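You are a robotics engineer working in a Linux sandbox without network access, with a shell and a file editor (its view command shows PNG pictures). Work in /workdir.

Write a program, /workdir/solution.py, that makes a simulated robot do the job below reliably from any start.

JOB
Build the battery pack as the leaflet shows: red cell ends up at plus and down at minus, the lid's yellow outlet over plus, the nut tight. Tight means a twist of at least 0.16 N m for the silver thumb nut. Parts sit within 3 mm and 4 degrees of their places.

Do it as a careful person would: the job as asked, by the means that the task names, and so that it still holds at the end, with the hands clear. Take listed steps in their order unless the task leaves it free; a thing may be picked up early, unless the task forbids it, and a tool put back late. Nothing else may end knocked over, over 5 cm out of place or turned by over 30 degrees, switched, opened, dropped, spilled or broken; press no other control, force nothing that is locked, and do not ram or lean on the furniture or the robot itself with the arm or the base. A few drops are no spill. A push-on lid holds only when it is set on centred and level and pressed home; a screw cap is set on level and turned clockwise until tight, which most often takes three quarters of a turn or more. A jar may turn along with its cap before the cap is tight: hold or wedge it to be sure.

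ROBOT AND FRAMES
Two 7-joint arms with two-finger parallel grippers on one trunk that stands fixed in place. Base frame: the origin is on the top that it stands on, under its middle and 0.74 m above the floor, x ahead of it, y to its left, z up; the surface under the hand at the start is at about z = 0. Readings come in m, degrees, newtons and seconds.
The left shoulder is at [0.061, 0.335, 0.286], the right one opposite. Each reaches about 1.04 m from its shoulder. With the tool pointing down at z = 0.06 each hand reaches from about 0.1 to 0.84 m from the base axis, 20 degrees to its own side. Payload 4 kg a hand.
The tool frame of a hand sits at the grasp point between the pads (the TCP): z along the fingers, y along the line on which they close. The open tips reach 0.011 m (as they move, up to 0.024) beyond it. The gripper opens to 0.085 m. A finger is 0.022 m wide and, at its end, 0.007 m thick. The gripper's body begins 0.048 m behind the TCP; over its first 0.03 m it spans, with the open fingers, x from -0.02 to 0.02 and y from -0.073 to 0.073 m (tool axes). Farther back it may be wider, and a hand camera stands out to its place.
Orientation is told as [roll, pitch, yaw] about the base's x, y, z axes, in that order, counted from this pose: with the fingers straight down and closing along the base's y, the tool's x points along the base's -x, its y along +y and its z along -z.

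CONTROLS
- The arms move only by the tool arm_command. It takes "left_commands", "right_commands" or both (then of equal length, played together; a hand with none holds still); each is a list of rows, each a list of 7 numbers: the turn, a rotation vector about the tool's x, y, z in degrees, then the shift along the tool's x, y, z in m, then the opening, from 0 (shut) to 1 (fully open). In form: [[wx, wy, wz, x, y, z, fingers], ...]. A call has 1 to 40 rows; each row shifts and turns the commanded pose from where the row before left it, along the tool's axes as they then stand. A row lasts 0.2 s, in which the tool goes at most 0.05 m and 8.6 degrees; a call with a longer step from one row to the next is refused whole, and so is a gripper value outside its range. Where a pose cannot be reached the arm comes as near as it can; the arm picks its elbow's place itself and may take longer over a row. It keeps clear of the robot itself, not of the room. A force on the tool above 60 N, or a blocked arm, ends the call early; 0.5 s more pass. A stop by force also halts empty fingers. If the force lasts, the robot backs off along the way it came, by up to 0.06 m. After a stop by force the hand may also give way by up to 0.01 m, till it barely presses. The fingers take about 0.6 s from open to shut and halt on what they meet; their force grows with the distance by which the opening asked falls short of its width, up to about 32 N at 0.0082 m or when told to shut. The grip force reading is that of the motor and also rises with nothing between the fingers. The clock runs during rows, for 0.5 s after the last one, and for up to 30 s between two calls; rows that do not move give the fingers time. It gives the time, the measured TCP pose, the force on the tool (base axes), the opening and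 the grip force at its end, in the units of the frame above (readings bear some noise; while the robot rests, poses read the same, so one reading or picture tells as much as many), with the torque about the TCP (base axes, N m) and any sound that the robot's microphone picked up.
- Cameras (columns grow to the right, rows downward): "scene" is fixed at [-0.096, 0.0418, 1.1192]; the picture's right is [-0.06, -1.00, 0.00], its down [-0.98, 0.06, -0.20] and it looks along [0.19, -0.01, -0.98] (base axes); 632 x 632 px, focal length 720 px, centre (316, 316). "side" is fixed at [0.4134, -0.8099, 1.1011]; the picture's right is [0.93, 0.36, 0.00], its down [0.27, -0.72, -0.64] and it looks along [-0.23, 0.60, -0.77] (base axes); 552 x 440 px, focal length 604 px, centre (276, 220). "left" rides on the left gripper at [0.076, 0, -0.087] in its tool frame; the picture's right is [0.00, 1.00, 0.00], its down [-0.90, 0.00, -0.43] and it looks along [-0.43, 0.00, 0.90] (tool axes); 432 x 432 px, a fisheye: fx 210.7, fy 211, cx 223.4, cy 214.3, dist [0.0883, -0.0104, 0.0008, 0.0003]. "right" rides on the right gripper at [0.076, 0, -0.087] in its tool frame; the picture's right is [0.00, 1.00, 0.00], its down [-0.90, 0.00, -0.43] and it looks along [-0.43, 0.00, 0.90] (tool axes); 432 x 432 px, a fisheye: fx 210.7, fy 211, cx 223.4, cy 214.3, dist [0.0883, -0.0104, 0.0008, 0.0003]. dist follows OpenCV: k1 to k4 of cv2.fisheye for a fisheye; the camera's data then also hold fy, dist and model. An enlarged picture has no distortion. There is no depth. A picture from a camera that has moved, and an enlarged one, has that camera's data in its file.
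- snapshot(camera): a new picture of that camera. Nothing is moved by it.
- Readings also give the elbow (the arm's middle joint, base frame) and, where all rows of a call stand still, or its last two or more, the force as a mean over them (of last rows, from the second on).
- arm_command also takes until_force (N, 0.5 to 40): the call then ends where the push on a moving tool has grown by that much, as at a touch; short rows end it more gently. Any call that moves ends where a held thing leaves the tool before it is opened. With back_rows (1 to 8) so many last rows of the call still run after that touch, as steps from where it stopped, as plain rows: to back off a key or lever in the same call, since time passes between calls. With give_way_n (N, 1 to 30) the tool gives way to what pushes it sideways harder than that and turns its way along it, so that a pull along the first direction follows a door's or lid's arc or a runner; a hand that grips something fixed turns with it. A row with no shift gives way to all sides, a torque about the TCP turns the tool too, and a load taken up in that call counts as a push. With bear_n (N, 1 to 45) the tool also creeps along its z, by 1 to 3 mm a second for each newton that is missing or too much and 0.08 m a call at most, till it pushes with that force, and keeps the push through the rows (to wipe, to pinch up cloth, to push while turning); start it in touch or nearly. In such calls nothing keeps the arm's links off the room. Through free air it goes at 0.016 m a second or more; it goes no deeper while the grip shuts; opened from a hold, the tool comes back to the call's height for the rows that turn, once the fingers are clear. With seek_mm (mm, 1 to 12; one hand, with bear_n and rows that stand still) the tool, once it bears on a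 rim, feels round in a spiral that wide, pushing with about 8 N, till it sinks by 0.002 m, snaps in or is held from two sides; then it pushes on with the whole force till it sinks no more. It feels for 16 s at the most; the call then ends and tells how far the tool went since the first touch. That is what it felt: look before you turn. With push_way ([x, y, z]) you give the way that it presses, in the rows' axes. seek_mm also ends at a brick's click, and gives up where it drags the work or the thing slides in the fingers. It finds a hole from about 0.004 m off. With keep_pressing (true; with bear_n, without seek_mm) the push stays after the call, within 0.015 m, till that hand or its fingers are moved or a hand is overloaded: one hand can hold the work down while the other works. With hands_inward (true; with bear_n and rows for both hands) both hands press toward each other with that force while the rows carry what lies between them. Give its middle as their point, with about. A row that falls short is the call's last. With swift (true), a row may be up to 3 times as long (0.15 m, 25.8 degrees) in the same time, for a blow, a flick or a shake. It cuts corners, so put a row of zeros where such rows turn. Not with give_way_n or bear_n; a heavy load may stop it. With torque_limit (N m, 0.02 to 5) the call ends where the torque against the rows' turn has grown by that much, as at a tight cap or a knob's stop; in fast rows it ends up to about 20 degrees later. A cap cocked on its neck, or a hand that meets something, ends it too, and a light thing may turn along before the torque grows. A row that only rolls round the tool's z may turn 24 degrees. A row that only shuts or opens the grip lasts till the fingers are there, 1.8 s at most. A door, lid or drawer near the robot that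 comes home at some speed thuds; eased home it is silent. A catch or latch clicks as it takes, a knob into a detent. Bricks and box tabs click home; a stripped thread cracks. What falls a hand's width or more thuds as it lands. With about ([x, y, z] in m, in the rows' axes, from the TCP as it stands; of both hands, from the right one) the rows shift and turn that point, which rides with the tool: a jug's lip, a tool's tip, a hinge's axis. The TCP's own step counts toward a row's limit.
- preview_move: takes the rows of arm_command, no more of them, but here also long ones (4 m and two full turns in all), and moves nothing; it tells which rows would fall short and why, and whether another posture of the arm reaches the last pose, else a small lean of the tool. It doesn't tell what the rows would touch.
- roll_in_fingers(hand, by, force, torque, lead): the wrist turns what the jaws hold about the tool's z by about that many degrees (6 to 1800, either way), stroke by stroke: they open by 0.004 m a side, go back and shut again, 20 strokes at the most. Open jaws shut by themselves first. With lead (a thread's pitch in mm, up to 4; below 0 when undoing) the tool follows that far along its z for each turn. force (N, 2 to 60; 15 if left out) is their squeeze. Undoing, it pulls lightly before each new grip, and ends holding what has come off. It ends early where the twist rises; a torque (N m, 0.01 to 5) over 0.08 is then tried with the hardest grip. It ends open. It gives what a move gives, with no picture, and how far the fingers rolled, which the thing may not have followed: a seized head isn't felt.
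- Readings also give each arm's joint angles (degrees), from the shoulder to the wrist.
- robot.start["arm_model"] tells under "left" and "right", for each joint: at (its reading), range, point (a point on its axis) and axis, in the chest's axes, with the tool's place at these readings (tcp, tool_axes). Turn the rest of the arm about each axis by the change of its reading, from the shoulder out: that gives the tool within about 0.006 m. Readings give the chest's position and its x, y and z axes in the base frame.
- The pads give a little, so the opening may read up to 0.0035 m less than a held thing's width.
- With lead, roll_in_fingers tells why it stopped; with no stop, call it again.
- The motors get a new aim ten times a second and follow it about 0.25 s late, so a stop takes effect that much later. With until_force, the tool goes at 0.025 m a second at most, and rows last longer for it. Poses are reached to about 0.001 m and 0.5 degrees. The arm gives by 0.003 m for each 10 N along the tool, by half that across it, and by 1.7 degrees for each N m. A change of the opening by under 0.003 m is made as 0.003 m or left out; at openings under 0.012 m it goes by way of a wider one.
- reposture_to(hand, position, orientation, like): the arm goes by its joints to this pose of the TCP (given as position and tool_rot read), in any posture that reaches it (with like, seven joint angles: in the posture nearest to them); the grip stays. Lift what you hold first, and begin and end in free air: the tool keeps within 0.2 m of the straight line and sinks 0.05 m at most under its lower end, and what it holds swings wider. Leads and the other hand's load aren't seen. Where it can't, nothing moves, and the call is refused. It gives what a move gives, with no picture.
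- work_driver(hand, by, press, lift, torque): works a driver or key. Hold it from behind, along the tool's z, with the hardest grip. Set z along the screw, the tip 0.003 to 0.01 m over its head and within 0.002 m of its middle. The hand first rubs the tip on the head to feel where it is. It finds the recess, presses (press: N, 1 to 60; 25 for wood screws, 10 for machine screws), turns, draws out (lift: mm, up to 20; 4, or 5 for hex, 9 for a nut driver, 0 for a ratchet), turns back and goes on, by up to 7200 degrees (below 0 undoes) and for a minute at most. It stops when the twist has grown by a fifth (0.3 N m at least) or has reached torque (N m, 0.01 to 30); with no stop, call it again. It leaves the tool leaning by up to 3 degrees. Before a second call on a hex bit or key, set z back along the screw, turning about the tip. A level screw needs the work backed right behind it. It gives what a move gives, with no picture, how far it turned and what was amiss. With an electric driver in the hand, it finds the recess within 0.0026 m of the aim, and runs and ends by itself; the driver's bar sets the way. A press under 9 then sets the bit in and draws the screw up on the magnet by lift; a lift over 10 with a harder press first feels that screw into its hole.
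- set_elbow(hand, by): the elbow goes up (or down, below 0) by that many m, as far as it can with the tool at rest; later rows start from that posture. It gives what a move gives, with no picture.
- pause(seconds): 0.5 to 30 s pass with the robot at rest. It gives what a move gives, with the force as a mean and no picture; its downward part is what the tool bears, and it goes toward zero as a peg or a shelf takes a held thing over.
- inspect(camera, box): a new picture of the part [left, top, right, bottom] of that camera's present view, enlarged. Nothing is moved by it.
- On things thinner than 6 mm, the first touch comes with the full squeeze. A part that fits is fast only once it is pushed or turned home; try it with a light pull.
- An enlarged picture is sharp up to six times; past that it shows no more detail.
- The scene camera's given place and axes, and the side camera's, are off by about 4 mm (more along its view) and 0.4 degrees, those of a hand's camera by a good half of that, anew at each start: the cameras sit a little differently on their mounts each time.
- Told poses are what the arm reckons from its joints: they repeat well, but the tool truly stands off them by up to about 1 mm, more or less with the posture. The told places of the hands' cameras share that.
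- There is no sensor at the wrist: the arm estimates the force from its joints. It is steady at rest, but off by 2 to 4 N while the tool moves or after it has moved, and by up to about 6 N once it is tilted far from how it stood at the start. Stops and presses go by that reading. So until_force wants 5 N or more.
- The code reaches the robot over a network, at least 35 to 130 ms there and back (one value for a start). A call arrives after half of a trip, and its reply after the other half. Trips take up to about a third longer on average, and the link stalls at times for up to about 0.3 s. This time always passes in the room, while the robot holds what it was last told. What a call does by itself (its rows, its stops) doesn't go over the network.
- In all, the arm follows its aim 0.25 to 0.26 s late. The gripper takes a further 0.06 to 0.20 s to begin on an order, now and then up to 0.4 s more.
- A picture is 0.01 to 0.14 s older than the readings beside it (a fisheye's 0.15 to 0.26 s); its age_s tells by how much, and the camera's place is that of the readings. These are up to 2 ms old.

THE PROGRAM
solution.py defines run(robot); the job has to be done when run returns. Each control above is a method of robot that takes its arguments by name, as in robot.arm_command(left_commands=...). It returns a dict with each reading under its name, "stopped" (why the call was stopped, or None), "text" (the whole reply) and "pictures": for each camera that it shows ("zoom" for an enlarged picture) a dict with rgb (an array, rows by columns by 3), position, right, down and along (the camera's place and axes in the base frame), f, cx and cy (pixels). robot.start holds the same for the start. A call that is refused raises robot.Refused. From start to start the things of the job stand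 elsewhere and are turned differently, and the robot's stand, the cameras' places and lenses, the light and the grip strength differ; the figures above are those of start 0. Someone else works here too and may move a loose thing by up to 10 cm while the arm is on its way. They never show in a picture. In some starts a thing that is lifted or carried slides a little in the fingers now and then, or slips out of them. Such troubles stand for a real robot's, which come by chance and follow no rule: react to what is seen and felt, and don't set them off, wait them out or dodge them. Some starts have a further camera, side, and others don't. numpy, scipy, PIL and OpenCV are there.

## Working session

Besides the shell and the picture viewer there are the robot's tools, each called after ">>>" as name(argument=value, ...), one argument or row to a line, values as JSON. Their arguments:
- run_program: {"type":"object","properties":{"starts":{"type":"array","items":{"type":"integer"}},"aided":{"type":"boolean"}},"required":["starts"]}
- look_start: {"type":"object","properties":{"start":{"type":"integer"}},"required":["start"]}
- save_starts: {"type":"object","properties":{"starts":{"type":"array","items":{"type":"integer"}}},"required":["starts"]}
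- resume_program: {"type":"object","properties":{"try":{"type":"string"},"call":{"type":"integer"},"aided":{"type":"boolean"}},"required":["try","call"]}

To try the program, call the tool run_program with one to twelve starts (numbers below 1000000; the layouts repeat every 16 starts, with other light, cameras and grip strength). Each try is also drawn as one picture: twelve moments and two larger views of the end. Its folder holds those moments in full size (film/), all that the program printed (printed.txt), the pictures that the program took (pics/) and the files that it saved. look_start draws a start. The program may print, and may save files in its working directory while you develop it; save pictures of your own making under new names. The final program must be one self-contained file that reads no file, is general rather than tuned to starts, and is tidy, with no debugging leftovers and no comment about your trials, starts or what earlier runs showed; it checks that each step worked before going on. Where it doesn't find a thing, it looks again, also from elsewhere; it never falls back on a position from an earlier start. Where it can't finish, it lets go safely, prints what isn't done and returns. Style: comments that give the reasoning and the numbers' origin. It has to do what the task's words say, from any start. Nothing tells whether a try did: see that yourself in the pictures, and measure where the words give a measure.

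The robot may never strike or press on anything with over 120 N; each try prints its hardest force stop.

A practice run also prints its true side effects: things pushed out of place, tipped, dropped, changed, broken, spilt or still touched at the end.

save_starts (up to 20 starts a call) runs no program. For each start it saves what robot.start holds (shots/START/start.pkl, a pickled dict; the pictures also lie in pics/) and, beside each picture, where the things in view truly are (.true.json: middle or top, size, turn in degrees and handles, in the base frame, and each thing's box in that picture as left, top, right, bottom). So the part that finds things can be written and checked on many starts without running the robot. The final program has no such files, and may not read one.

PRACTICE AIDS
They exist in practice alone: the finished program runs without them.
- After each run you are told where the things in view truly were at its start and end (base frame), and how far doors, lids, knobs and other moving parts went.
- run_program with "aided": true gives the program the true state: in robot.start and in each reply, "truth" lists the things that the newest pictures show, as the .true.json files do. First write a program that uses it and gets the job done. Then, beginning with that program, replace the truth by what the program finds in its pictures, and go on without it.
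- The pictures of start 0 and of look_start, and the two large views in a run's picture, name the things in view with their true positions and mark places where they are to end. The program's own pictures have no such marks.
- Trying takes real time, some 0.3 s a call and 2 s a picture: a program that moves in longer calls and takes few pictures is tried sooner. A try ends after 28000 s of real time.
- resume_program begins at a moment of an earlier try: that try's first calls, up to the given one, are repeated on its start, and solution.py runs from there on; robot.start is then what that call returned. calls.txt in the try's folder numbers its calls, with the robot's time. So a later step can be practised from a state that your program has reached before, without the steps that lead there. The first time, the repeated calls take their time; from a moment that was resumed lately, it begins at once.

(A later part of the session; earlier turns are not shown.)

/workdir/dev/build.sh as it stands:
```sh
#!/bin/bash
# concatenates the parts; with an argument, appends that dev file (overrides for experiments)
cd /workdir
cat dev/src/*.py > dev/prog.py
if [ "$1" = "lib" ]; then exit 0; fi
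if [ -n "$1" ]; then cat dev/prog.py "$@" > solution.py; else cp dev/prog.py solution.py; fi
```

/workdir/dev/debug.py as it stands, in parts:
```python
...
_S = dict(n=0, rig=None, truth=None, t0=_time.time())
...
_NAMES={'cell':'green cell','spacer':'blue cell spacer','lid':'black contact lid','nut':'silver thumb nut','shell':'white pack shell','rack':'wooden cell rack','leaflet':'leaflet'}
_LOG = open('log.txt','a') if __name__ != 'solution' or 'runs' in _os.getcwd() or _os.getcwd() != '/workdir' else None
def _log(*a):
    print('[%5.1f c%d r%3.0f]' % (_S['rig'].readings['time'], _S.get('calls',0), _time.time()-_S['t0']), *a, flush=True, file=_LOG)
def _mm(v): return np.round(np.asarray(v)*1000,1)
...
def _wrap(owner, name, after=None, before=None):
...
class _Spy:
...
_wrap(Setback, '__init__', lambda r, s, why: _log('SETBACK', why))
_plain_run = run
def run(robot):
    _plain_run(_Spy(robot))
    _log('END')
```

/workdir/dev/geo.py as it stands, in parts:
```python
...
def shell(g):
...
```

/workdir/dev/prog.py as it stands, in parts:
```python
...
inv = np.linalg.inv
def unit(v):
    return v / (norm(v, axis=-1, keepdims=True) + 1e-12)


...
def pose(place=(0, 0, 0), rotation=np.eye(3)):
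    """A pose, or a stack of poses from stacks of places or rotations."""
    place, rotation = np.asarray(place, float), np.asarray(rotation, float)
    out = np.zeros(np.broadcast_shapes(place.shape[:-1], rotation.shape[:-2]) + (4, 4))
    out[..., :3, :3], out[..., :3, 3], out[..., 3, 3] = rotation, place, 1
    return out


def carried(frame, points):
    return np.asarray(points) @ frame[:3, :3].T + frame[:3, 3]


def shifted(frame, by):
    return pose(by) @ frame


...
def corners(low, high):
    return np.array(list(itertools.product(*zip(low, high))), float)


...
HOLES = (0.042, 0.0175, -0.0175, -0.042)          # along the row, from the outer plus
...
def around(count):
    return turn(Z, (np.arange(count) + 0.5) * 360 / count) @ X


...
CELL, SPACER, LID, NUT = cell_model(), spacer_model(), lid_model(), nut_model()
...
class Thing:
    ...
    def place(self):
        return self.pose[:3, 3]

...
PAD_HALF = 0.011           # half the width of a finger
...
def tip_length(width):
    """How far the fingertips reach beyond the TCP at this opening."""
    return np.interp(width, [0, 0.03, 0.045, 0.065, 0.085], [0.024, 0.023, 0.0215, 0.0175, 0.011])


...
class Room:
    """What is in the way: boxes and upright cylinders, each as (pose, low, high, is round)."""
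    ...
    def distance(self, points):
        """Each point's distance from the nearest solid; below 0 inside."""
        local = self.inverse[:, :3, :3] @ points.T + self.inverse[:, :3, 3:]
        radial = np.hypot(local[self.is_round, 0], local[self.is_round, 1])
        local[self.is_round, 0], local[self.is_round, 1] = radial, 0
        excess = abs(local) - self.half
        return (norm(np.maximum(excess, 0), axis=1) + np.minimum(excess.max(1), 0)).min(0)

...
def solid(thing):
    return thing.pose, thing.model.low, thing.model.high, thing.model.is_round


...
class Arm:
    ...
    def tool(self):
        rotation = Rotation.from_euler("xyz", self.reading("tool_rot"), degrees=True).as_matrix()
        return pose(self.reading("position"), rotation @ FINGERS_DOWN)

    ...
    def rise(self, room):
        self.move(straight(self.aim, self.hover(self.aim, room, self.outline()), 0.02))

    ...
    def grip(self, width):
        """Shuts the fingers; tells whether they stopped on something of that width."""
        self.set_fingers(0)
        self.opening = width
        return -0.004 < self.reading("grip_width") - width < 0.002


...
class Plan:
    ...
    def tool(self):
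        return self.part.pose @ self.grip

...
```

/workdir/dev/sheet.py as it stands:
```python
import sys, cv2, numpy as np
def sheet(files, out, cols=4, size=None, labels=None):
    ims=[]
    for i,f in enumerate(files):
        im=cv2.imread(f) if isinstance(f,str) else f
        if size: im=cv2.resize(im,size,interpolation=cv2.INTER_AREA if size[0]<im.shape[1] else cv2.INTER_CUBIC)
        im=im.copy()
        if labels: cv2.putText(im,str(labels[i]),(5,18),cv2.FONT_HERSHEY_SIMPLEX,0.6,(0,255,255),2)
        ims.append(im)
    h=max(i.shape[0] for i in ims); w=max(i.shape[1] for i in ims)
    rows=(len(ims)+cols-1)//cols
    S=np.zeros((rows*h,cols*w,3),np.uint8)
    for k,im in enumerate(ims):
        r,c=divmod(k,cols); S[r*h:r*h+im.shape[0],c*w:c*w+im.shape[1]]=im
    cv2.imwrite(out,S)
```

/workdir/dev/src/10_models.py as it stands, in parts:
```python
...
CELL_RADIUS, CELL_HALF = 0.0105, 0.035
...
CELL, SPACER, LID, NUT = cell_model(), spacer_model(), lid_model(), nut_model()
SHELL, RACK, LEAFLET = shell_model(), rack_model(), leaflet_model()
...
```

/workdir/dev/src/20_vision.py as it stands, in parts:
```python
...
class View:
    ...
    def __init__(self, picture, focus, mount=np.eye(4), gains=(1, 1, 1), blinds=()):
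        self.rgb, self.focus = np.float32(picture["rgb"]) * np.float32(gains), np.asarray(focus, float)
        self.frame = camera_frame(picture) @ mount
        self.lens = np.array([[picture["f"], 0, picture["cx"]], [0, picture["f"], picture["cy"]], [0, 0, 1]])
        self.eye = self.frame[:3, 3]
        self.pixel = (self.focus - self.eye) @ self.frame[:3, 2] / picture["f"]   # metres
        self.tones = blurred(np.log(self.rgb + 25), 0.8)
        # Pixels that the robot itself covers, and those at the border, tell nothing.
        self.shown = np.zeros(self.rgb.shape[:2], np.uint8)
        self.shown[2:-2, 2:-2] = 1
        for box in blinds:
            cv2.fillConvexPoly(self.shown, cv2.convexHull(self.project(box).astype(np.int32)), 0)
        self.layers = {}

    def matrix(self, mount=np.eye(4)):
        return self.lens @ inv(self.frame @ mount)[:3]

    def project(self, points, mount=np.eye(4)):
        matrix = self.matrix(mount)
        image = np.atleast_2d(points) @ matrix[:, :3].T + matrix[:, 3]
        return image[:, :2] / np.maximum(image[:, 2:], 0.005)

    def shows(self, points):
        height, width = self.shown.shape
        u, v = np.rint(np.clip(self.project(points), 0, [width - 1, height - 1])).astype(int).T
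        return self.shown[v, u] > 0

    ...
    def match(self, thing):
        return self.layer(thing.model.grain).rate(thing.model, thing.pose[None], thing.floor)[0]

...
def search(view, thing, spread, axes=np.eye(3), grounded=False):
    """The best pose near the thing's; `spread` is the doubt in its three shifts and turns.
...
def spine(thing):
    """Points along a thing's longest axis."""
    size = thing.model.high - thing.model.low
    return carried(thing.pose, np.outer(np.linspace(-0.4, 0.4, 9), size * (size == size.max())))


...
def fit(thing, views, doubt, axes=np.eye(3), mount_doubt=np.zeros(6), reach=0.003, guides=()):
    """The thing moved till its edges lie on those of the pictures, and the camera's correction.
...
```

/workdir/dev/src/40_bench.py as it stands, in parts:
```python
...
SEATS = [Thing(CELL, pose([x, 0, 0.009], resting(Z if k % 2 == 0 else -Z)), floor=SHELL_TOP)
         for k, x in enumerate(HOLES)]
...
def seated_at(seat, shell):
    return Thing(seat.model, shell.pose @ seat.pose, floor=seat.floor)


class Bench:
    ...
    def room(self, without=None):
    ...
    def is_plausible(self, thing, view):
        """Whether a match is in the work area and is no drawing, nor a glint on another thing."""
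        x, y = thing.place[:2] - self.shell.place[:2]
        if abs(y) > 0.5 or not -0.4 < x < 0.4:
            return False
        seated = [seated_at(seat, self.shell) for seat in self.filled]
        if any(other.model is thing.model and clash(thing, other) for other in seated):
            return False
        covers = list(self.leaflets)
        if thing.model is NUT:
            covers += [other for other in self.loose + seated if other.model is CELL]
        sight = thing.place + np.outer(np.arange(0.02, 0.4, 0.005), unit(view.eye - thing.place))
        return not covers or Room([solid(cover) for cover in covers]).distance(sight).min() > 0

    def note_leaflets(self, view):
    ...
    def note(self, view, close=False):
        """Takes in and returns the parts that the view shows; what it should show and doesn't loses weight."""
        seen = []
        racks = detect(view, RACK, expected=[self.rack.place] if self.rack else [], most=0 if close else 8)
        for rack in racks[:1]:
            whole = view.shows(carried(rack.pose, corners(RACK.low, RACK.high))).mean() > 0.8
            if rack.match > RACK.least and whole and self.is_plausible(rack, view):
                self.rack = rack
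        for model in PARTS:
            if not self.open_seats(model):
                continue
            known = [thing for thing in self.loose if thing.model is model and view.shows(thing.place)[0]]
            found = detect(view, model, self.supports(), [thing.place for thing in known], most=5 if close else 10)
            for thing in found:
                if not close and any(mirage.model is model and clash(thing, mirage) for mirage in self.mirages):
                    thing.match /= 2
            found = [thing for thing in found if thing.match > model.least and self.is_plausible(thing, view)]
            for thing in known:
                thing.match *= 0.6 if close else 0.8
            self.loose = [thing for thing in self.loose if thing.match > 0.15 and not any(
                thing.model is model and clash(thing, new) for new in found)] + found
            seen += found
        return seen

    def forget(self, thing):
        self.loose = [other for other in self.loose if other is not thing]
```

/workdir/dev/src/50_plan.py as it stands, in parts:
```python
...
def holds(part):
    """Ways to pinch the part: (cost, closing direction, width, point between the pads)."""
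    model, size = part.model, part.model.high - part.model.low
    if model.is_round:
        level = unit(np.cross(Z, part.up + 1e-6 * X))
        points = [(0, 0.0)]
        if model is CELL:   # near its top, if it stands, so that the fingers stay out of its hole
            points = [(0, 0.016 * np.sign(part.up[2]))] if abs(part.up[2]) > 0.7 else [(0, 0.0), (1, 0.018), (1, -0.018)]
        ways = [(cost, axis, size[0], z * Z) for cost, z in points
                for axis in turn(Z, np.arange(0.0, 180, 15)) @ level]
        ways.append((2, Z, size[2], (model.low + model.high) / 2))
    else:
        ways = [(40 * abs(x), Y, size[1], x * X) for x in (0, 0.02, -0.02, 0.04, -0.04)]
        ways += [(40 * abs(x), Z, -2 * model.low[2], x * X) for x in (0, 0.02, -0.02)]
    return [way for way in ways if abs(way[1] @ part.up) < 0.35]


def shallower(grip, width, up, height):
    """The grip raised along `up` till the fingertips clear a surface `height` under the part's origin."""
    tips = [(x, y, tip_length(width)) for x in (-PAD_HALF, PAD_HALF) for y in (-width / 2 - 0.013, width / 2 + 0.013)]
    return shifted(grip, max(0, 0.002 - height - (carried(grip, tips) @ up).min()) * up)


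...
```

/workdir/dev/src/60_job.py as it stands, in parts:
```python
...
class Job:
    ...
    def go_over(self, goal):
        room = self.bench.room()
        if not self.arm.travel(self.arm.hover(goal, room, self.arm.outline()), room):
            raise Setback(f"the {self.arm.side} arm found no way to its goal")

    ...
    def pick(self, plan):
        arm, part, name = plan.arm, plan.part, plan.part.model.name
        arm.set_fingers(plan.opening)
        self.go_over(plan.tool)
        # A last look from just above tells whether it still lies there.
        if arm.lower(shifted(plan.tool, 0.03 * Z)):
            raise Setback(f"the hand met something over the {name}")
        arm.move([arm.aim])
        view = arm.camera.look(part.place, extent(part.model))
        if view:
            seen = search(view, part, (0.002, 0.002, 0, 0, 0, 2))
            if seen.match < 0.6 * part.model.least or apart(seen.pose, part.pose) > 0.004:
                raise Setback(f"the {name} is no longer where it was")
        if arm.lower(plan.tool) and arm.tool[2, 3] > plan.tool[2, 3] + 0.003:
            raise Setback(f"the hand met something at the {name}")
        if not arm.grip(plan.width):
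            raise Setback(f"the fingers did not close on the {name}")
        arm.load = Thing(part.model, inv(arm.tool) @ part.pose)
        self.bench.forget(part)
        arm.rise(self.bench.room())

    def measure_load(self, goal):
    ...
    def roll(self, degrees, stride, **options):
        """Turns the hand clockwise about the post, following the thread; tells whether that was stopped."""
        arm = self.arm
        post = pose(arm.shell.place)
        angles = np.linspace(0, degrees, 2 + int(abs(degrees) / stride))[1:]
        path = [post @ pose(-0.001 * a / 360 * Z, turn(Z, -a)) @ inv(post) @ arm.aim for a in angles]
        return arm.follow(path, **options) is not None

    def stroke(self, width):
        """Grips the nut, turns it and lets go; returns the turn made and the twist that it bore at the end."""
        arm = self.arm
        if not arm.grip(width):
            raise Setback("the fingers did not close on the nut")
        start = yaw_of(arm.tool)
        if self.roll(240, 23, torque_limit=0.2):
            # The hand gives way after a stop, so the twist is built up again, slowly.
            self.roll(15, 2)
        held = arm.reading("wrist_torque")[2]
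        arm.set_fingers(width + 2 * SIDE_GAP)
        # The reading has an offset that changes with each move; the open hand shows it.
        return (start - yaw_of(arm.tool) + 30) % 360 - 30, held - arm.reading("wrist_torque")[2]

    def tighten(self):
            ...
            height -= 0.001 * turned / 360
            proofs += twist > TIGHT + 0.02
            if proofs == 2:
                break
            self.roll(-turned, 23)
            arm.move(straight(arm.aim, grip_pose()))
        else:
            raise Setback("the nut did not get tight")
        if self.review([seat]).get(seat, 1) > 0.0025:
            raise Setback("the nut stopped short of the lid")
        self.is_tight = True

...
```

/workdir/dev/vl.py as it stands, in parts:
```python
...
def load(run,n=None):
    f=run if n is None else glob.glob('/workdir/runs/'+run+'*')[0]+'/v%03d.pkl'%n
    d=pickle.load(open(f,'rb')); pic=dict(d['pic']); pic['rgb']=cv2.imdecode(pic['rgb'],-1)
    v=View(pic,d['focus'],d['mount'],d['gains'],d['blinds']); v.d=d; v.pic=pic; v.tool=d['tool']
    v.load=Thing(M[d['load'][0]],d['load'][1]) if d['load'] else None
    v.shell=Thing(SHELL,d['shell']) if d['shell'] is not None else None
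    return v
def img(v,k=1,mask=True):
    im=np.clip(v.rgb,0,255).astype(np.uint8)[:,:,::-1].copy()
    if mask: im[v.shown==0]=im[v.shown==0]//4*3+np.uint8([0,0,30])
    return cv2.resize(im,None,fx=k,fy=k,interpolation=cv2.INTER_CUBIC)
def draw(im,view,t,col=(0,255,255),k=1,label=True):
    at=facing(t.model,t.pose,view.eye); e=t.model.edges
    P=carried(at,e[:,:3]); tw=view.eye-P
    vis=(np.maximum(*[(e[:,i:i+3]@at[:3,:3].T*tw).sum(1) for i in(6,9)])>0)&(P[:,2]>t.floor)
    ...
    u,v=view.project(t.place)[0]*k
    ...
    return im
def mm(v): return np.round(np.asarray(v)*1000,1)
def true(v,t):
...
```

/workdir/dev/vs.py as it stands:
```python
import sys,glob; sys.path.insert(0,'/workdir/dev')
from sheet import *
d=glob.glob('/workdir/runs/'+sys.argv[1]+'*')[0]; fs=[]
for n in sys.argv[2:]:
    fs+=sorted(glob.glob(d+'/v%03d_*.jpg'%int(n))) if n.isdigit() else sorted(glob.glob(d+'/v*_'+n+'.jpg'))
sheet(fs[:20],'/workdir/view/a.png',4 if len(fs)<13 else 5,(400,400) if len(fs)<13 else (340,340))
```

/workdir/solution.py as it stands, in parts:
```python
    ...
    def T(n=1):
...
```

View /workdir/view/a.png

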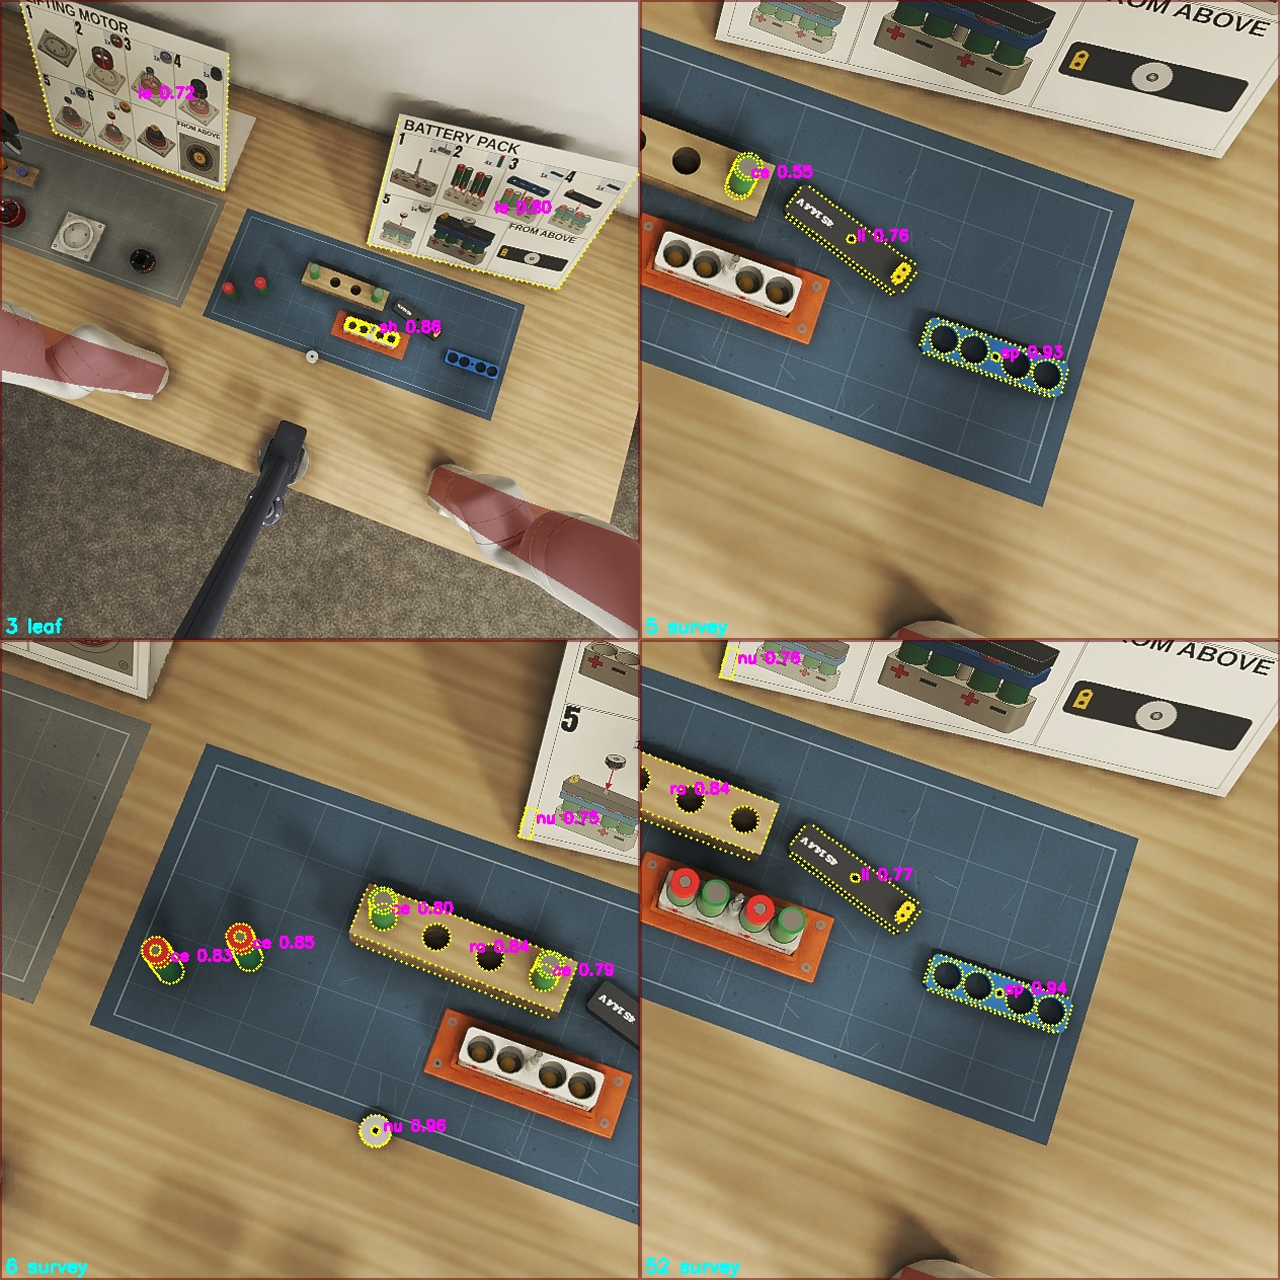

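```bash
cd /workdir; grep -n -E "v3[2-7]|v4[0-7]|PLAN|picked|SETBACK|ADAPT|set_in|stop" runs/015_start5/printed.txt | sed -n 18,62p | cut -c1-230; python3 dev/vs.py 015_start5 32 34 39 41 42 44 47 56
```

```text
47:[245.5 c141 r106] PLAN left cell left=1 pick yaw 179 lean 38 tw 93 z 32.6 -> [ 159.1 -100.    35. ] yaw 30 lean 55 tw -47
48:[262.8 c150 r110]  picked w 0.0208 N 23.8 q [ 102.    34.    10.6  108.7   32.1   60.1 -112.9]
49:[269.0 c153 r114]  held v34 cell m0.36 d[-0.2 -0.1 -0. ] turn[ 0.  0. -0.] [113.4 -80.8 142.6] | true [0.116, -0.083, 0.143] tilt 0 yaw -4.0
50:[271.8 c156 r116]   stop: row 12 (left hand): the force 's line, as far alon [0.1417, -0.1147, 0.0404] F [1.6, 0.2, 3.8] T [-0.28, 0.36, 0.05] w 0.0208
51:[277.3 c156 r116]  set_in True off [-0.3 -0.7 -0.7]
52:[288.2 c162 r120]  note v35 c0.71(161,-102,35) n0.87(211,18,10) complete
53:[288.2 c162 r120]  refined v35 cell m0.71 [ 162.2 -103.2   34.9] up[0. 0. 1.] b-89.4 | true [0.162, -0.103, 0.035] tilt 0 yaw -4.0
54:[288.2 c163 r120] PLAN left cell left=0 pick yaw 106 lean 0 tw 2 z 62.2 -> [299.8 -97.5  43. ] yaw 90 lean 0 tw -29
55:[303.1 c172 r124]  picked w 0.0212 N 23.9 q [ 59.8  29.  -24.5  98.2  14.1  55.7 -15.5]
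56:[306.1 c175 r126]  held v37 cell m0.71 d[-0.3 -0.8  0.1] turn[-0.5 -0.2 -0. ] [270.3 -23.1 142.5] | true [0.27, -0.023, 0.142] tilt 1 yaw -20.0
57:[309.1 c178 r129]   stop: row 11 (left hand): the force 's line, as far alon [0.2988, -0.0982, 0.0701] F [-0.2, -4.4, -0.9] T [0.61, -0.06, -0.12] w 0.0212
58:[314.2 c178 r129]  set_in True off [-0.4 -0.3 -0.1]
62:[325.6 c188 r135] PLAN left cell left=2 pick yaw 146 lean 15 tw 20 z 30.6 -> [ 159.1 -100.    10.5] yaw 90 lean 0 tw -14
63:[342.8 c197 r140]  picked w 0.0212 N 24.1 q [ 52.7  47.3  -2.3  67.8  16.6  71.  -26.5]
64:[347.2 c200 r143]  held v41 cell m0.50 d[-0.1 -0.8  0. ] turn[ 0.  -0.   0.1] [ 114.3 -119.5  120.6] | true [0.116, -0.119, 0.12] tilt 90 yaw 20.0
65:[350.0 c203 r146]   stop: row 12 (left hand): the force 's line, as far alon [0.1659, -0.1002, 0.0305] F [-0.5, -3.5, 1.8] T [0.6, -0.03, -0.04] w 0.0212
66:[355.3 c203 r146]  set_in True off [0.6 0.1 0.7]
67:[363.8 c209 r149]  note v42 c0.78(161,-99,10) complete
68:[363.8 c209 r149]  refined v42 cell m0.78 [162.3 -99.5  10.6] up[1.   0.05 0.  ] b-179.6 | true [0.161, -0.099, 0.01] tilt 90 yaw -180.0
69:[363.8 c210 r150] PLAN left cell left=1 pick yaw 86 lean 38 tw -20 z 32.6 -> [ 159.1 -100.    35. ] yaw 60 lean 55 tw -81
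70:[380.9 c219 r154]  picked w 0.0208 N 24.0 q [ 65.   58.9 -23.   57.7  11.  103.4   9.3]
71:[385.7 c222 r157]  held v44 cell m0.29 d[-7.9  1.1 11.5] turn[ 0.  -3.2  0.1] [ 109.6 -123.6  130. ] | true [0.11, -0.119, 0.142] tilt 180 yaw -108.0
72:[393.9 c225 r160]  set_in True off [-0.1  0.  -8.3]
73:[404.6 c231 r164]  note v45 c0.75(159,-96,35) complete
74:[404.6 c231 r164]  refined v45 cell m0.75 [159.3 -96.7  34.9] up[ 0.  0. -1.] b-63.8 | true [0.159, -0.096, 0.035] tilt 180 yaw -109.0
75:[404.6 c232 r164] PLAN left cell left=0 pick yaw 101 lean 0 tw -2 z 62.2 -> [299.6 -62.5  43. ] yaw 90 lean 0 tw -31
76:[419.6 c241 r168]  picked w 0.0208 N 23.8 q [ 68.7  26.7 -11.2  99.5   5.9  54.6  -3.3]
77:[422.6 c244 r171]  held v47 cell m0.64 d[-1.  -0.1  3. ] turn[-0.2 -0.3 -0. ] [280.9 -14.9 140.5] | true [0.28, -0.015, 0.141] tilt 180 yaw -122.0
78:[425.4 c247 r174]   stop: row 11 (left hand): the force 's line, as far alon [0.2991, -0.0634, 0.0723] F [-0.6, -2.1, 2.0] T [0.28, -0.24, -0.15] w 0.0208
79:[430.5 c247 r174]  set_in True off [ 0.  -0.1 -0.6]
83:[442.1 c257 r180] PLAN left spacer left=0 pick yaw 91 lean 0 tw -21 z 25.1 -> [299.7 -80.   61.5] yaw 90 lean 0 tw -30
84:[456.9 c266 r185]   stop: row 7 (left hand): the held thing left the tool; t [0.3122, -0.2986, 0.1321] F [-0.7, -2.2, -0.8] T [0.31, -0.11, -0.16] w 0.0
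85:[458.8 c266 r185] SETBACK the spacer slipped out of the fingers
91:[488.9 c281 r199] PLAN left spacer left=0 pick yaw 91 lean 0 tw -21 z 25.2 -> [299.7 -80.   61.5] yaw 90 lean 0 tw -30
92:[505.3 c290 r203]  picked w 0.028 N 23.4 q [ 63.3  61.8 -16.6  37.9  14.7  81.5  15.6]
94:[511.5 c296 r208]   stop: row 7 (left hand): the force 's line, as far along [0.2993, -0.0796, 0.0826] F [1.1, -2.4, 0.3] T [0.43, 0.08, -0.11] w 0.028
95:[514.7 c296 r208]  set_in True off [ 0.5 -0.4  1.5]
97:[521.9 c302 r210] SETBACK the spacer is not in its seat
103:[544.3 c314 r223] PLAN left spacer left=0 pick yaw 92 lean 0 tw -29 z 103.0 -> [299.7 -80.   61.5] yaw 90 lean 0 tw -30
104:[556.4 c322 r226] SETBACK the fingers did not close on the spacer
110:[584.8 c338 r239] PLAN left spacer left=0 pick yaw 91 lean 0 tw -29 z 103.0 -> [299.7 -80.   61.5] yaw 90 lean 0 tw -30
111:[596.4 c346 r242] SETBACK the fingers did not close on the spacer
117:[625.4 c362 r255] PLAN left lid left=0 pick yaw -107 lean 0 tw 134 z 25.2 -> [299.7 -80.   79. ] yaw 90 lean 0 tw -33
118:[642.2 c371 r261]  picked w 0.028 N 23.6 q [  58.    48.7   -6.9   64.6    5.6   66.8 -137.4]
120:[651.4 c377 r267]   stop: row 5 (left hand): the force 's line, as far along [0.2989, -0.0416, 0.0973] F [-1.4, -2.2, 0.7] T [0.43, -0.34, 0.18] w 0.028
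```

View /workdir/view/a.png

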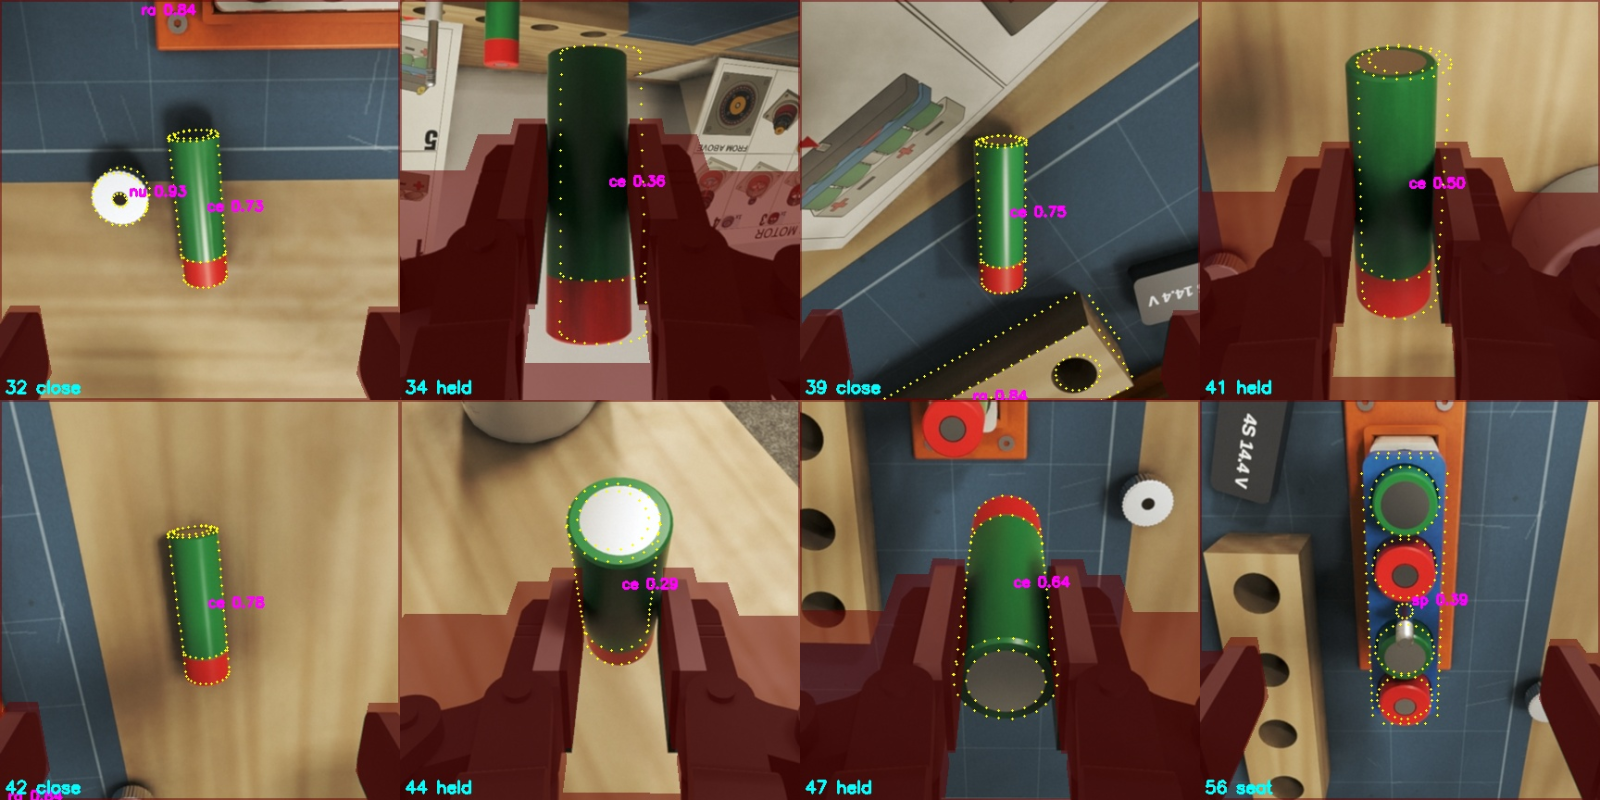

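```bash
cd /workdir; cat > dev/q1.py <<'E'
from vl import *
for n in (22,26,34,37,41,44,47,55,69,73):
    v=load('015_start5',n); print(n, v.load.model.name, mm(v.load.place), np.round(v.load.pose[:3,2],3), 'mount',mm(v.d['mount'][:3,3]))
for n in (32,33): 
    v=load('015_start5',n); print(n, mm(v.tool[:3,3]), np.round(v.tool[:3,:3],3).T.tolist(), [ (q['centre'],q['yaw']) for q in v.d['truth'] if 'green' in q['name']])
E
cd dev; python3 q1.py; sed -n 44,48p ../runs/015_start5/printed.txt | cut -c1-220; sed -n 138,152p ../runs/015_start5/calls.txt | cut -c1-250
```

```text
22 cell [ 0.2 -0.3 26.9] [ 0.002  0.    -1.   ] mount [-2.  -2.2 -2.5]
26 cell [ 0.1 -0.2 26.9] [-0.004 -0.003  1.   ] mount [-2.  -2.2 -2.5]
34 cell [-7.3  3.6 21.5] [-0.819  0.006 -0.574] mount [ 0.4  0.2 -4.3]
37 cell [-0.1  0.2 27.2] [ 0.002 -0.    -1.   ] mount [ 0.4  0.2 -4.3]
41 cell [-0.2  2.5 20.1] [-1.    -0.004  0.001] mount [ 0.4  0.2 -4.3]
44 cell [ 6.9 -3.2 21.5] [-0.818  0.003  0.575] mount [ 0.4  0.2 -4.3]
47 cell [ 0.1 -0.5 26.9] [ 0.003 -0.003  1.   ] mount [ 0.4  0.2 -4.3]
55 spacer [ 0.1  0.4 19.3] [ 0.  0. -1.] mount [ 0.4  0.2 -4.3]
69 lid [39.4 -0.2 17.9] [-0.003  0.002 -1.   ] mount [ 0.4  0.2 -4.3]
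73 nut [ 0.3 -0.  17.9] [-0.002  0.003 -1.   ] mount [ 0.4  0.2 -4.3]
32 [204.7 -19.6 118.4] [[1.0, -0.009, 0.003], [-0.009, -1.0, -0.002], [0.004, 0.002, -1.0]] [([0.299, -0.038, 0.043], 171.0), ([0.299, -0.122, 0.043], 107.0), ([0.203, -0.017, 0.011], 94.0), ([0.454, -0.081, 0.011], 55.0)]
33 [197.9 -20.   62.5] [[0.828, -0.089, 0.553], [0.068, -0.964, -0.256], [0.556, 0.25, -0.793]] [([0.299, -0.038, 0.043], 171.0), ([0.299, -0.122, 0.043], 107.0), ([0.203, -0.017, 0.011], 94.0), ([0.454, -0.081, 0.011], 55.0)]
[234.5 c137 r101]  note v31 c0.82(456,-84,10) s0.94(311,-302,5) l0.77(361,-167,6) n0.77(498,-15,12) complete
[245.5 c140 r105]  note v32 c0.73(204,-16,10) n0.93(211,17,10) complete
[245.5 c140 r105]  refined v32 cell m0.73 [204.  -17.1  10.4] up[1.   0.05 0.  ] b-86.2 | true [0.203, -0.017, 0.011] tilt 90 yaw 94.0
[245.5 c141 r106] PLAN left cell left=1 pick yaw 179 lean 38 tw 93 z 32.6 -> [ 159.1 -100.    35. ] yaw 30 lean 55 tw -47
[262.8 c150 r110]  picked w 0.0208 N 23.8 q [ 102.    34.    10.6  108.7   32.1   60.1 -112.9]
138 239.3 s preview_move
139 245.5 s arm_command
140 245.7 s inspect
141 246.8 s preview_move
142 248.7 s arm_command
143 248.9 s preview_move
144 251.7 s arm_command
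145 255.4 s arm_command
146 256.9 s arm_command
147 257.0 s inspect
148 258.9 s arm_command
149 260.3 s arm_command
150 262.8 s arm_command
151 262.9 s preview_move
152 269.0 s arm_command
```

```bash
cd /workdir; python3 - <<'E'
import re
def sub(f, a, b, n=1):
    s=open(f).read(); assert s.count(a)==n, (f, a, s.count(a)); open(f,'w').write(s.replace(a,b))
P='dev/src/50_plan.py'; J='dev/src/60_job.py'; B='dev/src/40_bench.py'; V='dev/src/20_vision.py'
sub(P,'''    """The grip raised along `up` till the fingertips clear a surface `height` under the part's origin."""
    tips = [(x, y, tip_length(width)) for x in (-PAD_HALF, PAD_HALF) for y in (-width / 2 - 0.013, width / 2 + 0.013)]
    return shifted(grip, max(0, 0.002 - height - (carried(grip, tips) @ up).min()) * up)
''','''    """The grip slid up along its pads till the fingertips clear a surface `height` under the part's origin."""
    tips = [(x, y, tip_length(width)) for x in (-PAD_HALF, PAD_HALF) for y in (-width / 2 - 0.013, width / 2 + 0.013)]
    way = up - grip[:3, 1] * (grip[:3, 1] @ up)
    return shifted(grip, max(0, 0.002 - height - (carried(grip, tips) @ up).min()) * way / (way @ up))
''')
sub(P,'''    return [way for way in ways if abs(way[1] @ part.up) < 0.35]
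''','''    return [(cost + 8 * abs(axis @ part.up), axis, *rest) for cost, axis, *rest in ways if abs(axis @ part.up) < 0.35]
''')
sub(J,'''        arm.load = Thing(part.model, inv(arm.tool) @ part.pose)
        self.bench.forget(part)
        arm.rise(self.bench.room())
''','''        # The pads square and centre the part; only its place along them depends on where the hand stopped.
        arm.load = plan.load
        arm.load.place[::2] = carried(inv(arm.tool), part.place)[::2]
        arm.rise(self.bench.room())
''')
sub(J,'''        self.go_over(plan.tool)
        # A last look''','''        self.go_over(plan.tool)
        self.bench.forget(part)   # from here on it is either taken or has to be sought anew
        # A last look''')
sub(B,'''        covers = list(self.leaflets)
        if thing.model is NUT:
            covers += [other for other in self.loose + seated if other.model is CELL]
        sight = thing.place + np.outer(np.arange(0.02, 0.4, 0.005), unit(view.eye - thing.place))
        return not covers or Room([solid(cover) for cover in covers]).distance(sight).min() > 0
''','''        covers = list(self.leaflets)
        if thing.model is NUT:
            covers += [other for other in self.loose + seated if other.model is CELL]
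        sight = thing.place + np.outer(np.arange(0, 0.4, 0.005), unit(view.eye - thing.place))
        return not covers or Room([solid(cover) for cover in covers]).distance(sight).min() > 0.004
''')
sub(B,'''                thing.match *= 0.6 if close else 0.8
            self.loose = [thing for thing in self.loose if thing.match > 0.15 and not any(''','''                thing.match *= 0.25 if close and view.shows(spine(thing)).all() else 0.75
            self.loose = [thing for thing in self.loose if thing.match > 0.25 and not any(''')
sub(V,'''        for box in blinds:
            cv2.fillConvexPoly(self.shown, cv2.convexHull(self.project(box).astype(np.int32)), 0)
        self.layers = {}
''','''        self.layers = {}
        for points in blinds:
            self.hide(points)

    def hide(self, points):
        """Leaves out what lies behind the convex body with these corners."""
        cv2.fillConvexPoly(self.shown, cv2.convexHull(self.project(points).astype(np.int32)), 0)
        self.layers.clear()
''')
sub(J,'''        if self.roll(240, 23, torque_limit=0.2):
            # The hand gives way after a stop, so the twist is built up again, slowly.
            self.roll(15, 2)
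''','''        self.roll(240, 23, torque_limit=0.2)
        # The hand gives way after a stop, and a fast turn leaves the reading astray,
        # so the twist that counts is built up slowly at the end.
        self.roll(15, 2)
''')
E
cat > dev/q2.py <<'E'
from vl import *
import os
def hos(view, seat, shell, r, zs):
    if r:
        for x in HOLES: view.hide(carried(shell.pose, np.vstack([r*around(16)+[x,0,z] for z in zs])))
        view.hide(carried(shell.pose, np.vstack([0.004*around(8)+[0,0,z] for z in (0.033,0.06)])))
    expected = seated_at(seat, shell)
    rough = search(view, expected, (0.0003, 0.0003, 0.003, 0, 0, 0))
    found, _ = fit(rough, [view], (0.0003, 0.0003, 0.002, 1, 1, 1), reach=0.002)
    return found, rough, expected
ims=[]
for d in sorted(glob.glob('/workdir/runs/01[35]*')):
    for l in open(d+'/printed.txt'):
        m=re.search(r'seat v(\d+) spacer h=(\S+) m(\S+).*?(\| true.*)?$',l)
        if not m: continue
        out=[]
        for r in (0,0.0115,0.0125):
            v=load(d+'/v%03d.pkl'%int(m[1])); f,ro,e=hos(v,SEATS[4],v.shell,r,(0.033,0.044))
            out.append('%5.1f/%5.1f m%.2f'%((ro.place[2]-e.place[2])*1e3,(f.place[2]-e.place[2])*1e3,v.match(f)))
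        print(d[-11:],m[1],out,m[4]); ims.append(draw(img(v),v,f))
sheet(ims[:12],'/workdir/view/a.png',4,(420,420))
E
dev/build.sh lib; cd dev; python3 q2.py
```

```text
/013_start0 34 ['  2.4/  0.1 m0.27', '  2.7/  0.3 m0.41', '  4.3/  0.4 m0.27'] | true [0.199, 0.02, 0.062] tilt 0 yaw -90.0
/013_start0 35 ['  2.1/ -0.0 m0.27', '  0.1/ -0.6 m0.42', '  4.7/  0.2 m0.32'] | true [0.199, 0.02, 0.062] tilt 0 yaw -90.0
/013_start0 39 ['  1.6/ -0.3 m0.28', '  2.3/  0.1 m0.45', '  1.5/ -0.2 m0.32'] | true [0.199, 0.02, 0.062] tilt 0 yaw -90.0
015_start13 34 ['  3.5/  2.1 m0.45', '  2.8/  0.1 m0.55', ' -0.3/  0.7 m0.40'] | true [0.298, -0.08, 0.062] tilt 0 yaw -90.0
/015_start2 34 ['  2.8/  1.4 m0.38', ' -0.2/ -0.0 m0.63', ' -0.4/  0.9 m0.46'] | true [0.299, -0.08, 0.062] tilt 0 yaw -90.0
/015_start5 51 ['  0.0/  0.4 m0.00', '  0.0/ -0.7 m0.00', '  0.0/ -6.2 m0.00'] | true [0.313, -0.298, 0.006] tilt 0 yaw -89.0
/015_start5 56 ['  5.4/  5.4 m0.41', '  3.0/  0.4 m0.54', '  3.0/  0.8 m0.41'] | true [0.299, -0.08, 0.062] tilt 0 yaw -90.0
/015_start5 57 ['  5.8/  4.4 m0.40', '  2.8/ -0.1 m0.54', '  3.4/  0.6 m0.42'] | true [0.299, -0.08, 0.062] tilt 0 yaw -90.0
/015_start5 61 ['  4.7/  3.8 m0.40', '  1.9/  0.0 m0.56', '  1.3/  0.2 m0.34'] | true [0.299, -0.08, 0.062] tilt 0 yaw -90.0
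/015_start5 65 ['  4.6/  2.6 m0.39', '  2.3/  0.2 m0.52', '  4.8/  0.5 m0.36'] | true [0.299, -0.08, 0.062] tilt 0 yaw -90.0
/015_start6 30 ['  1.8/  0.9 m0.40', '  3.1/  0.1 m0.54', '  4.8/  0.4 m0.36'] | true [0.249, -0.53, 0.062] tilt 0 yaw -90.0
```

View /workdir/view/a.png

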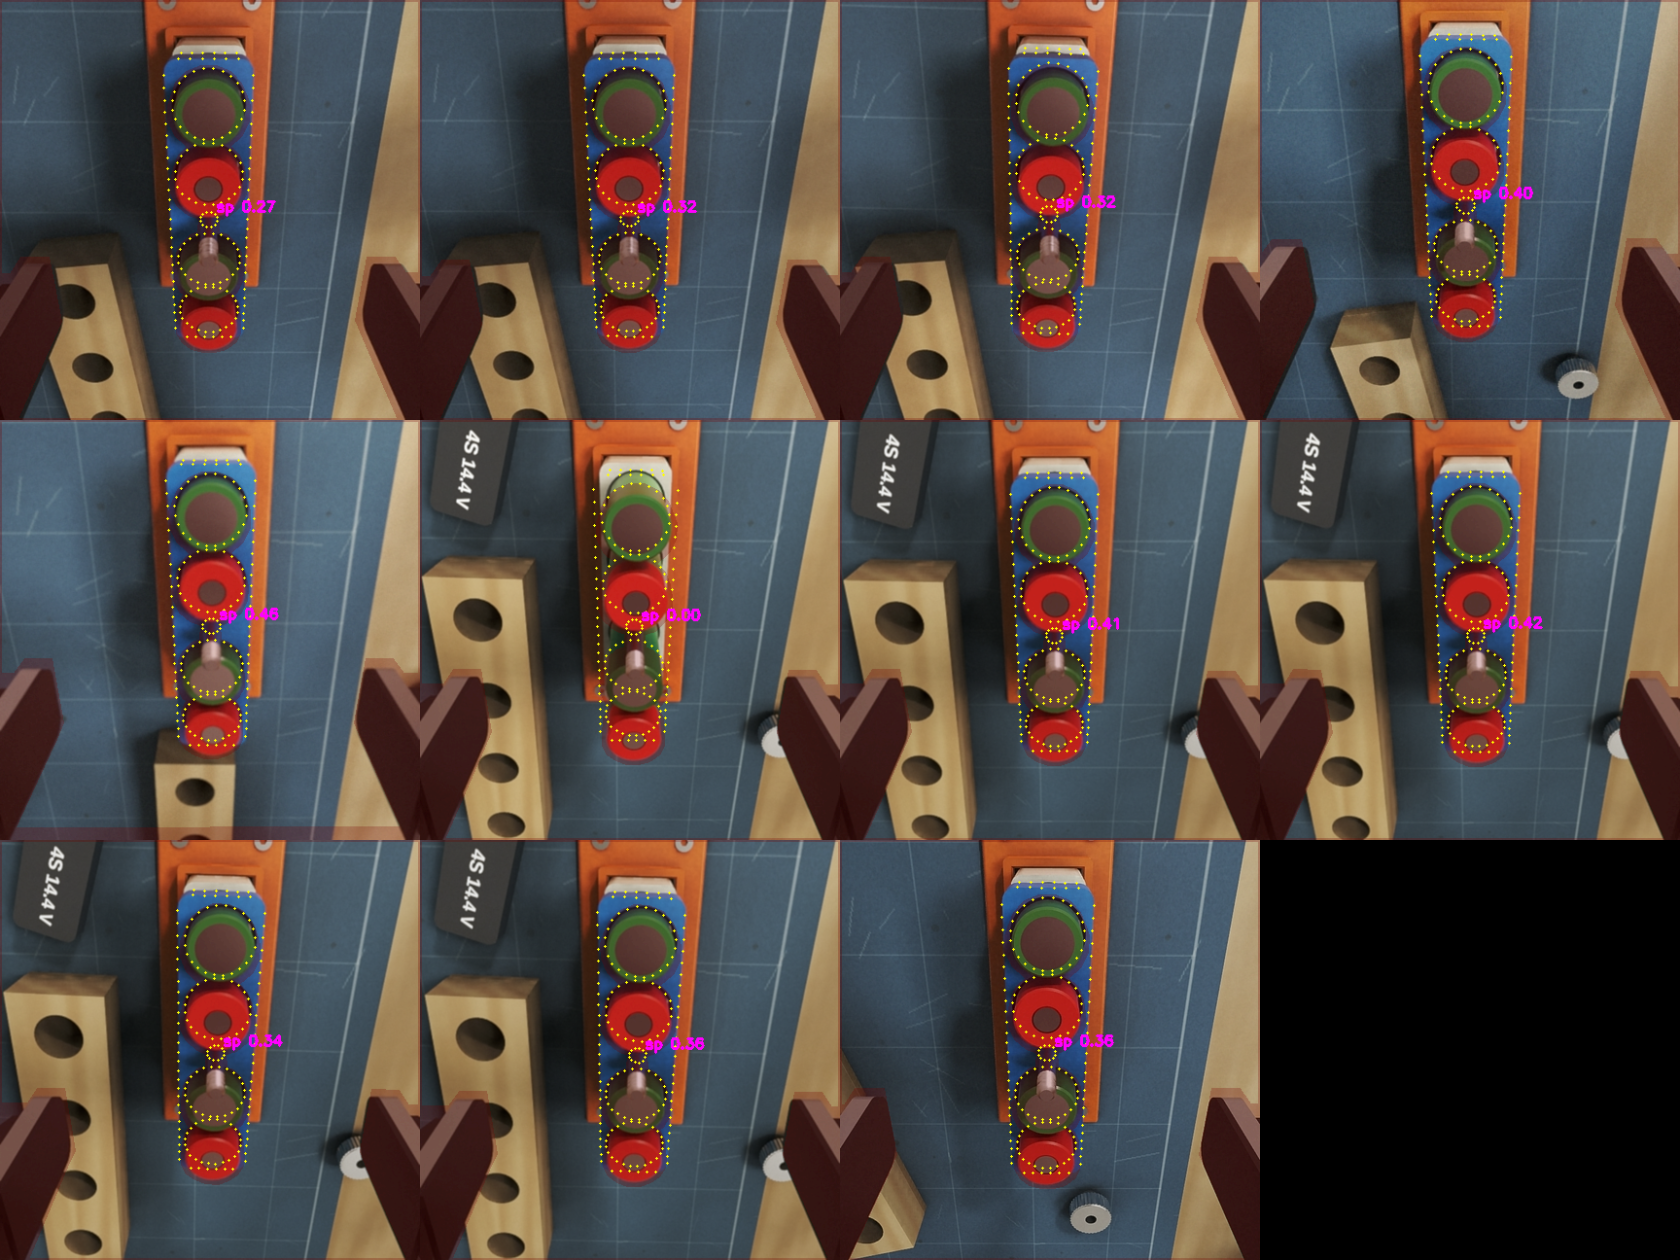

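```bash
cd /workdir; cat > dev/ed.py <<'E'
def sub(f, a, b, n=1):
    s=open(f).read(); assert s.count(a)==n, (f, a, s.count(a)); open(f,'w').write(s.replace(a,b))
R='/workdir/dev/src/'
H,M,V,A,B,P,J=[R+n for n in '00_head.py 10_models.py 20_vision.py 30_arm.py 40_bench.py 50_plan.py 60_job.py'.split()]
D='/workdir/dev/debug.py'
E
python3 - <<'E'
import sys; sys.path.insert(0,'dev')
from ed import *
sub(J,'''    expected = seated_at(seat, shell)
    rough = search''','''    expected = seated_at(seat, shell)
    if seat.model is SPACER:   # the cells stand 11 mm out of it
        rim = (CELL_RADIUS + 0.001) * around(16)
        for x in HOLES:
            view.hide(carried(shell.pose, np.vstack([rim + [x, 0, z] for z in (0.033, 0.044)])))
    rough = search''')
sub(J,'.get(seat, 1) > 0.0025:','.get(seat, 1) > 0.003:')
sub(D,'''_LOG = open('log.txt','a') if __name__ != 'solution' or 'runs' in _os.getcwd() or _os.getcwd() != '/workdir' else None
def _log(*a):
''','''_LOG = None
def _log(*a):
    global _LOG
    if _LOG is None: _LOG = open('log.txt','a')
''')
sub(D,'''_plain_run = run
def run(robot):
    _plain_run(_Spy(robot))
    _log('END')
''','''_MODELS = {m.name: m for m in (CELL, SPACER, LID, NUT, SHELL, RACK, LEAFLET)}
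def _pk(t): return None if t is None else (t.model.name, t.pose, t.match, t.floor)
def _un(t): return None if t is None else Thing(_MODELS[t[0]], *t[1:])
def _dump(job):
    b, st = job.bench, job.rig.robot.start
    start = _S.get('start') or {k: v for k, v in st.items() if k != 'truth'}
    if not _os.path.exists('start0.pkl'): _pickle.dump(start, open('start0.pkl', 'wb'))
    _pickle.dump(dict(shell=_pk(b.shell), rack=_pk(b.rack), leaflets=[_pk(t) for t in b.leaflets], loose=[_pk(t) for t in b.loose],
        filled=[SEATS.index(s) for s in b.filled], mirages=[_pk(t) for t in b.mirages], arm=job.arm and job.arm.side,
        arms=[(a.aim, a.opening, a.ordered, _pk(a.load), _pk(a.shell), a.camera.mount, a.camera.gains) for a in job.rig.arms],
        gains=[c.gains for c in job.rig.cameras], readings={k: v for k, v in job.rig.readings.items() if k not in ('pictures', 'truth')}),
        open('state_%d.pkl' % _S.get('calls', 0), 'wb'))
    _log('STEP', 'filled', sorted(SEATS.index(s) for s in b.filled), 'loose', ' '.join('%s%.2f(%d,%d,%d)' % (t.model.name[0], t.match, *(t.place*1000)) for t in b.loose))
_wrap(Job, 'step', before=_dump)
def _restore(job, s):
    b = job.bench
    b.shell, b.rack = _un(s['shell']), _un(s['rack']); b.leaflets, b.loose, b.mirages = ([_un(t) for t in s[k]] for k in ('leaflets', 'loose', 'mirages'))
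    b.filled = [SEATS[i] for i in s['filled']]; job.arm = {a.side: a for a in job.rig.arms}.get(s['arm'])
    for a, v in zip(job.rig.arms, s['arms']):
        a.aim, a.opening, a.ordered = v[:3]; a.load, a.shell = _un(v[3]), _un(v[4]); a.camera.mount, a.camera.gains = v[5:]
    for c, g in zip(job.rig.cameras, s['gains']): c.gains = g
    job.rig.readings = s['readings']
RESUME = None   # (run folder, call)
_plain_run = run
def run(robot):
    spy = _Spy(robot)
    if RESUME:
        folder = '/workdir/runs/' + RESUME[0]
        spy.__dict__['start'] = _S['start'] = _pickle.load(open(folder + '/start0.pkl', 'rb')); _S['calls'] = RESUME[1]
        state = _pickle.load(open(folder + '/state_%d.pkl' % RESUME[1], 'rb'))
        _wrap(Job, '__init__', lambda r, s, robot: _restore(s, state))
    _plain_run(spy)
    _log('END')
''')
E
dev/build.sh dev/debug.py; python3 -c "import ast;ast.parse(open('solution.py').read())"
```

```text
(no output)
```

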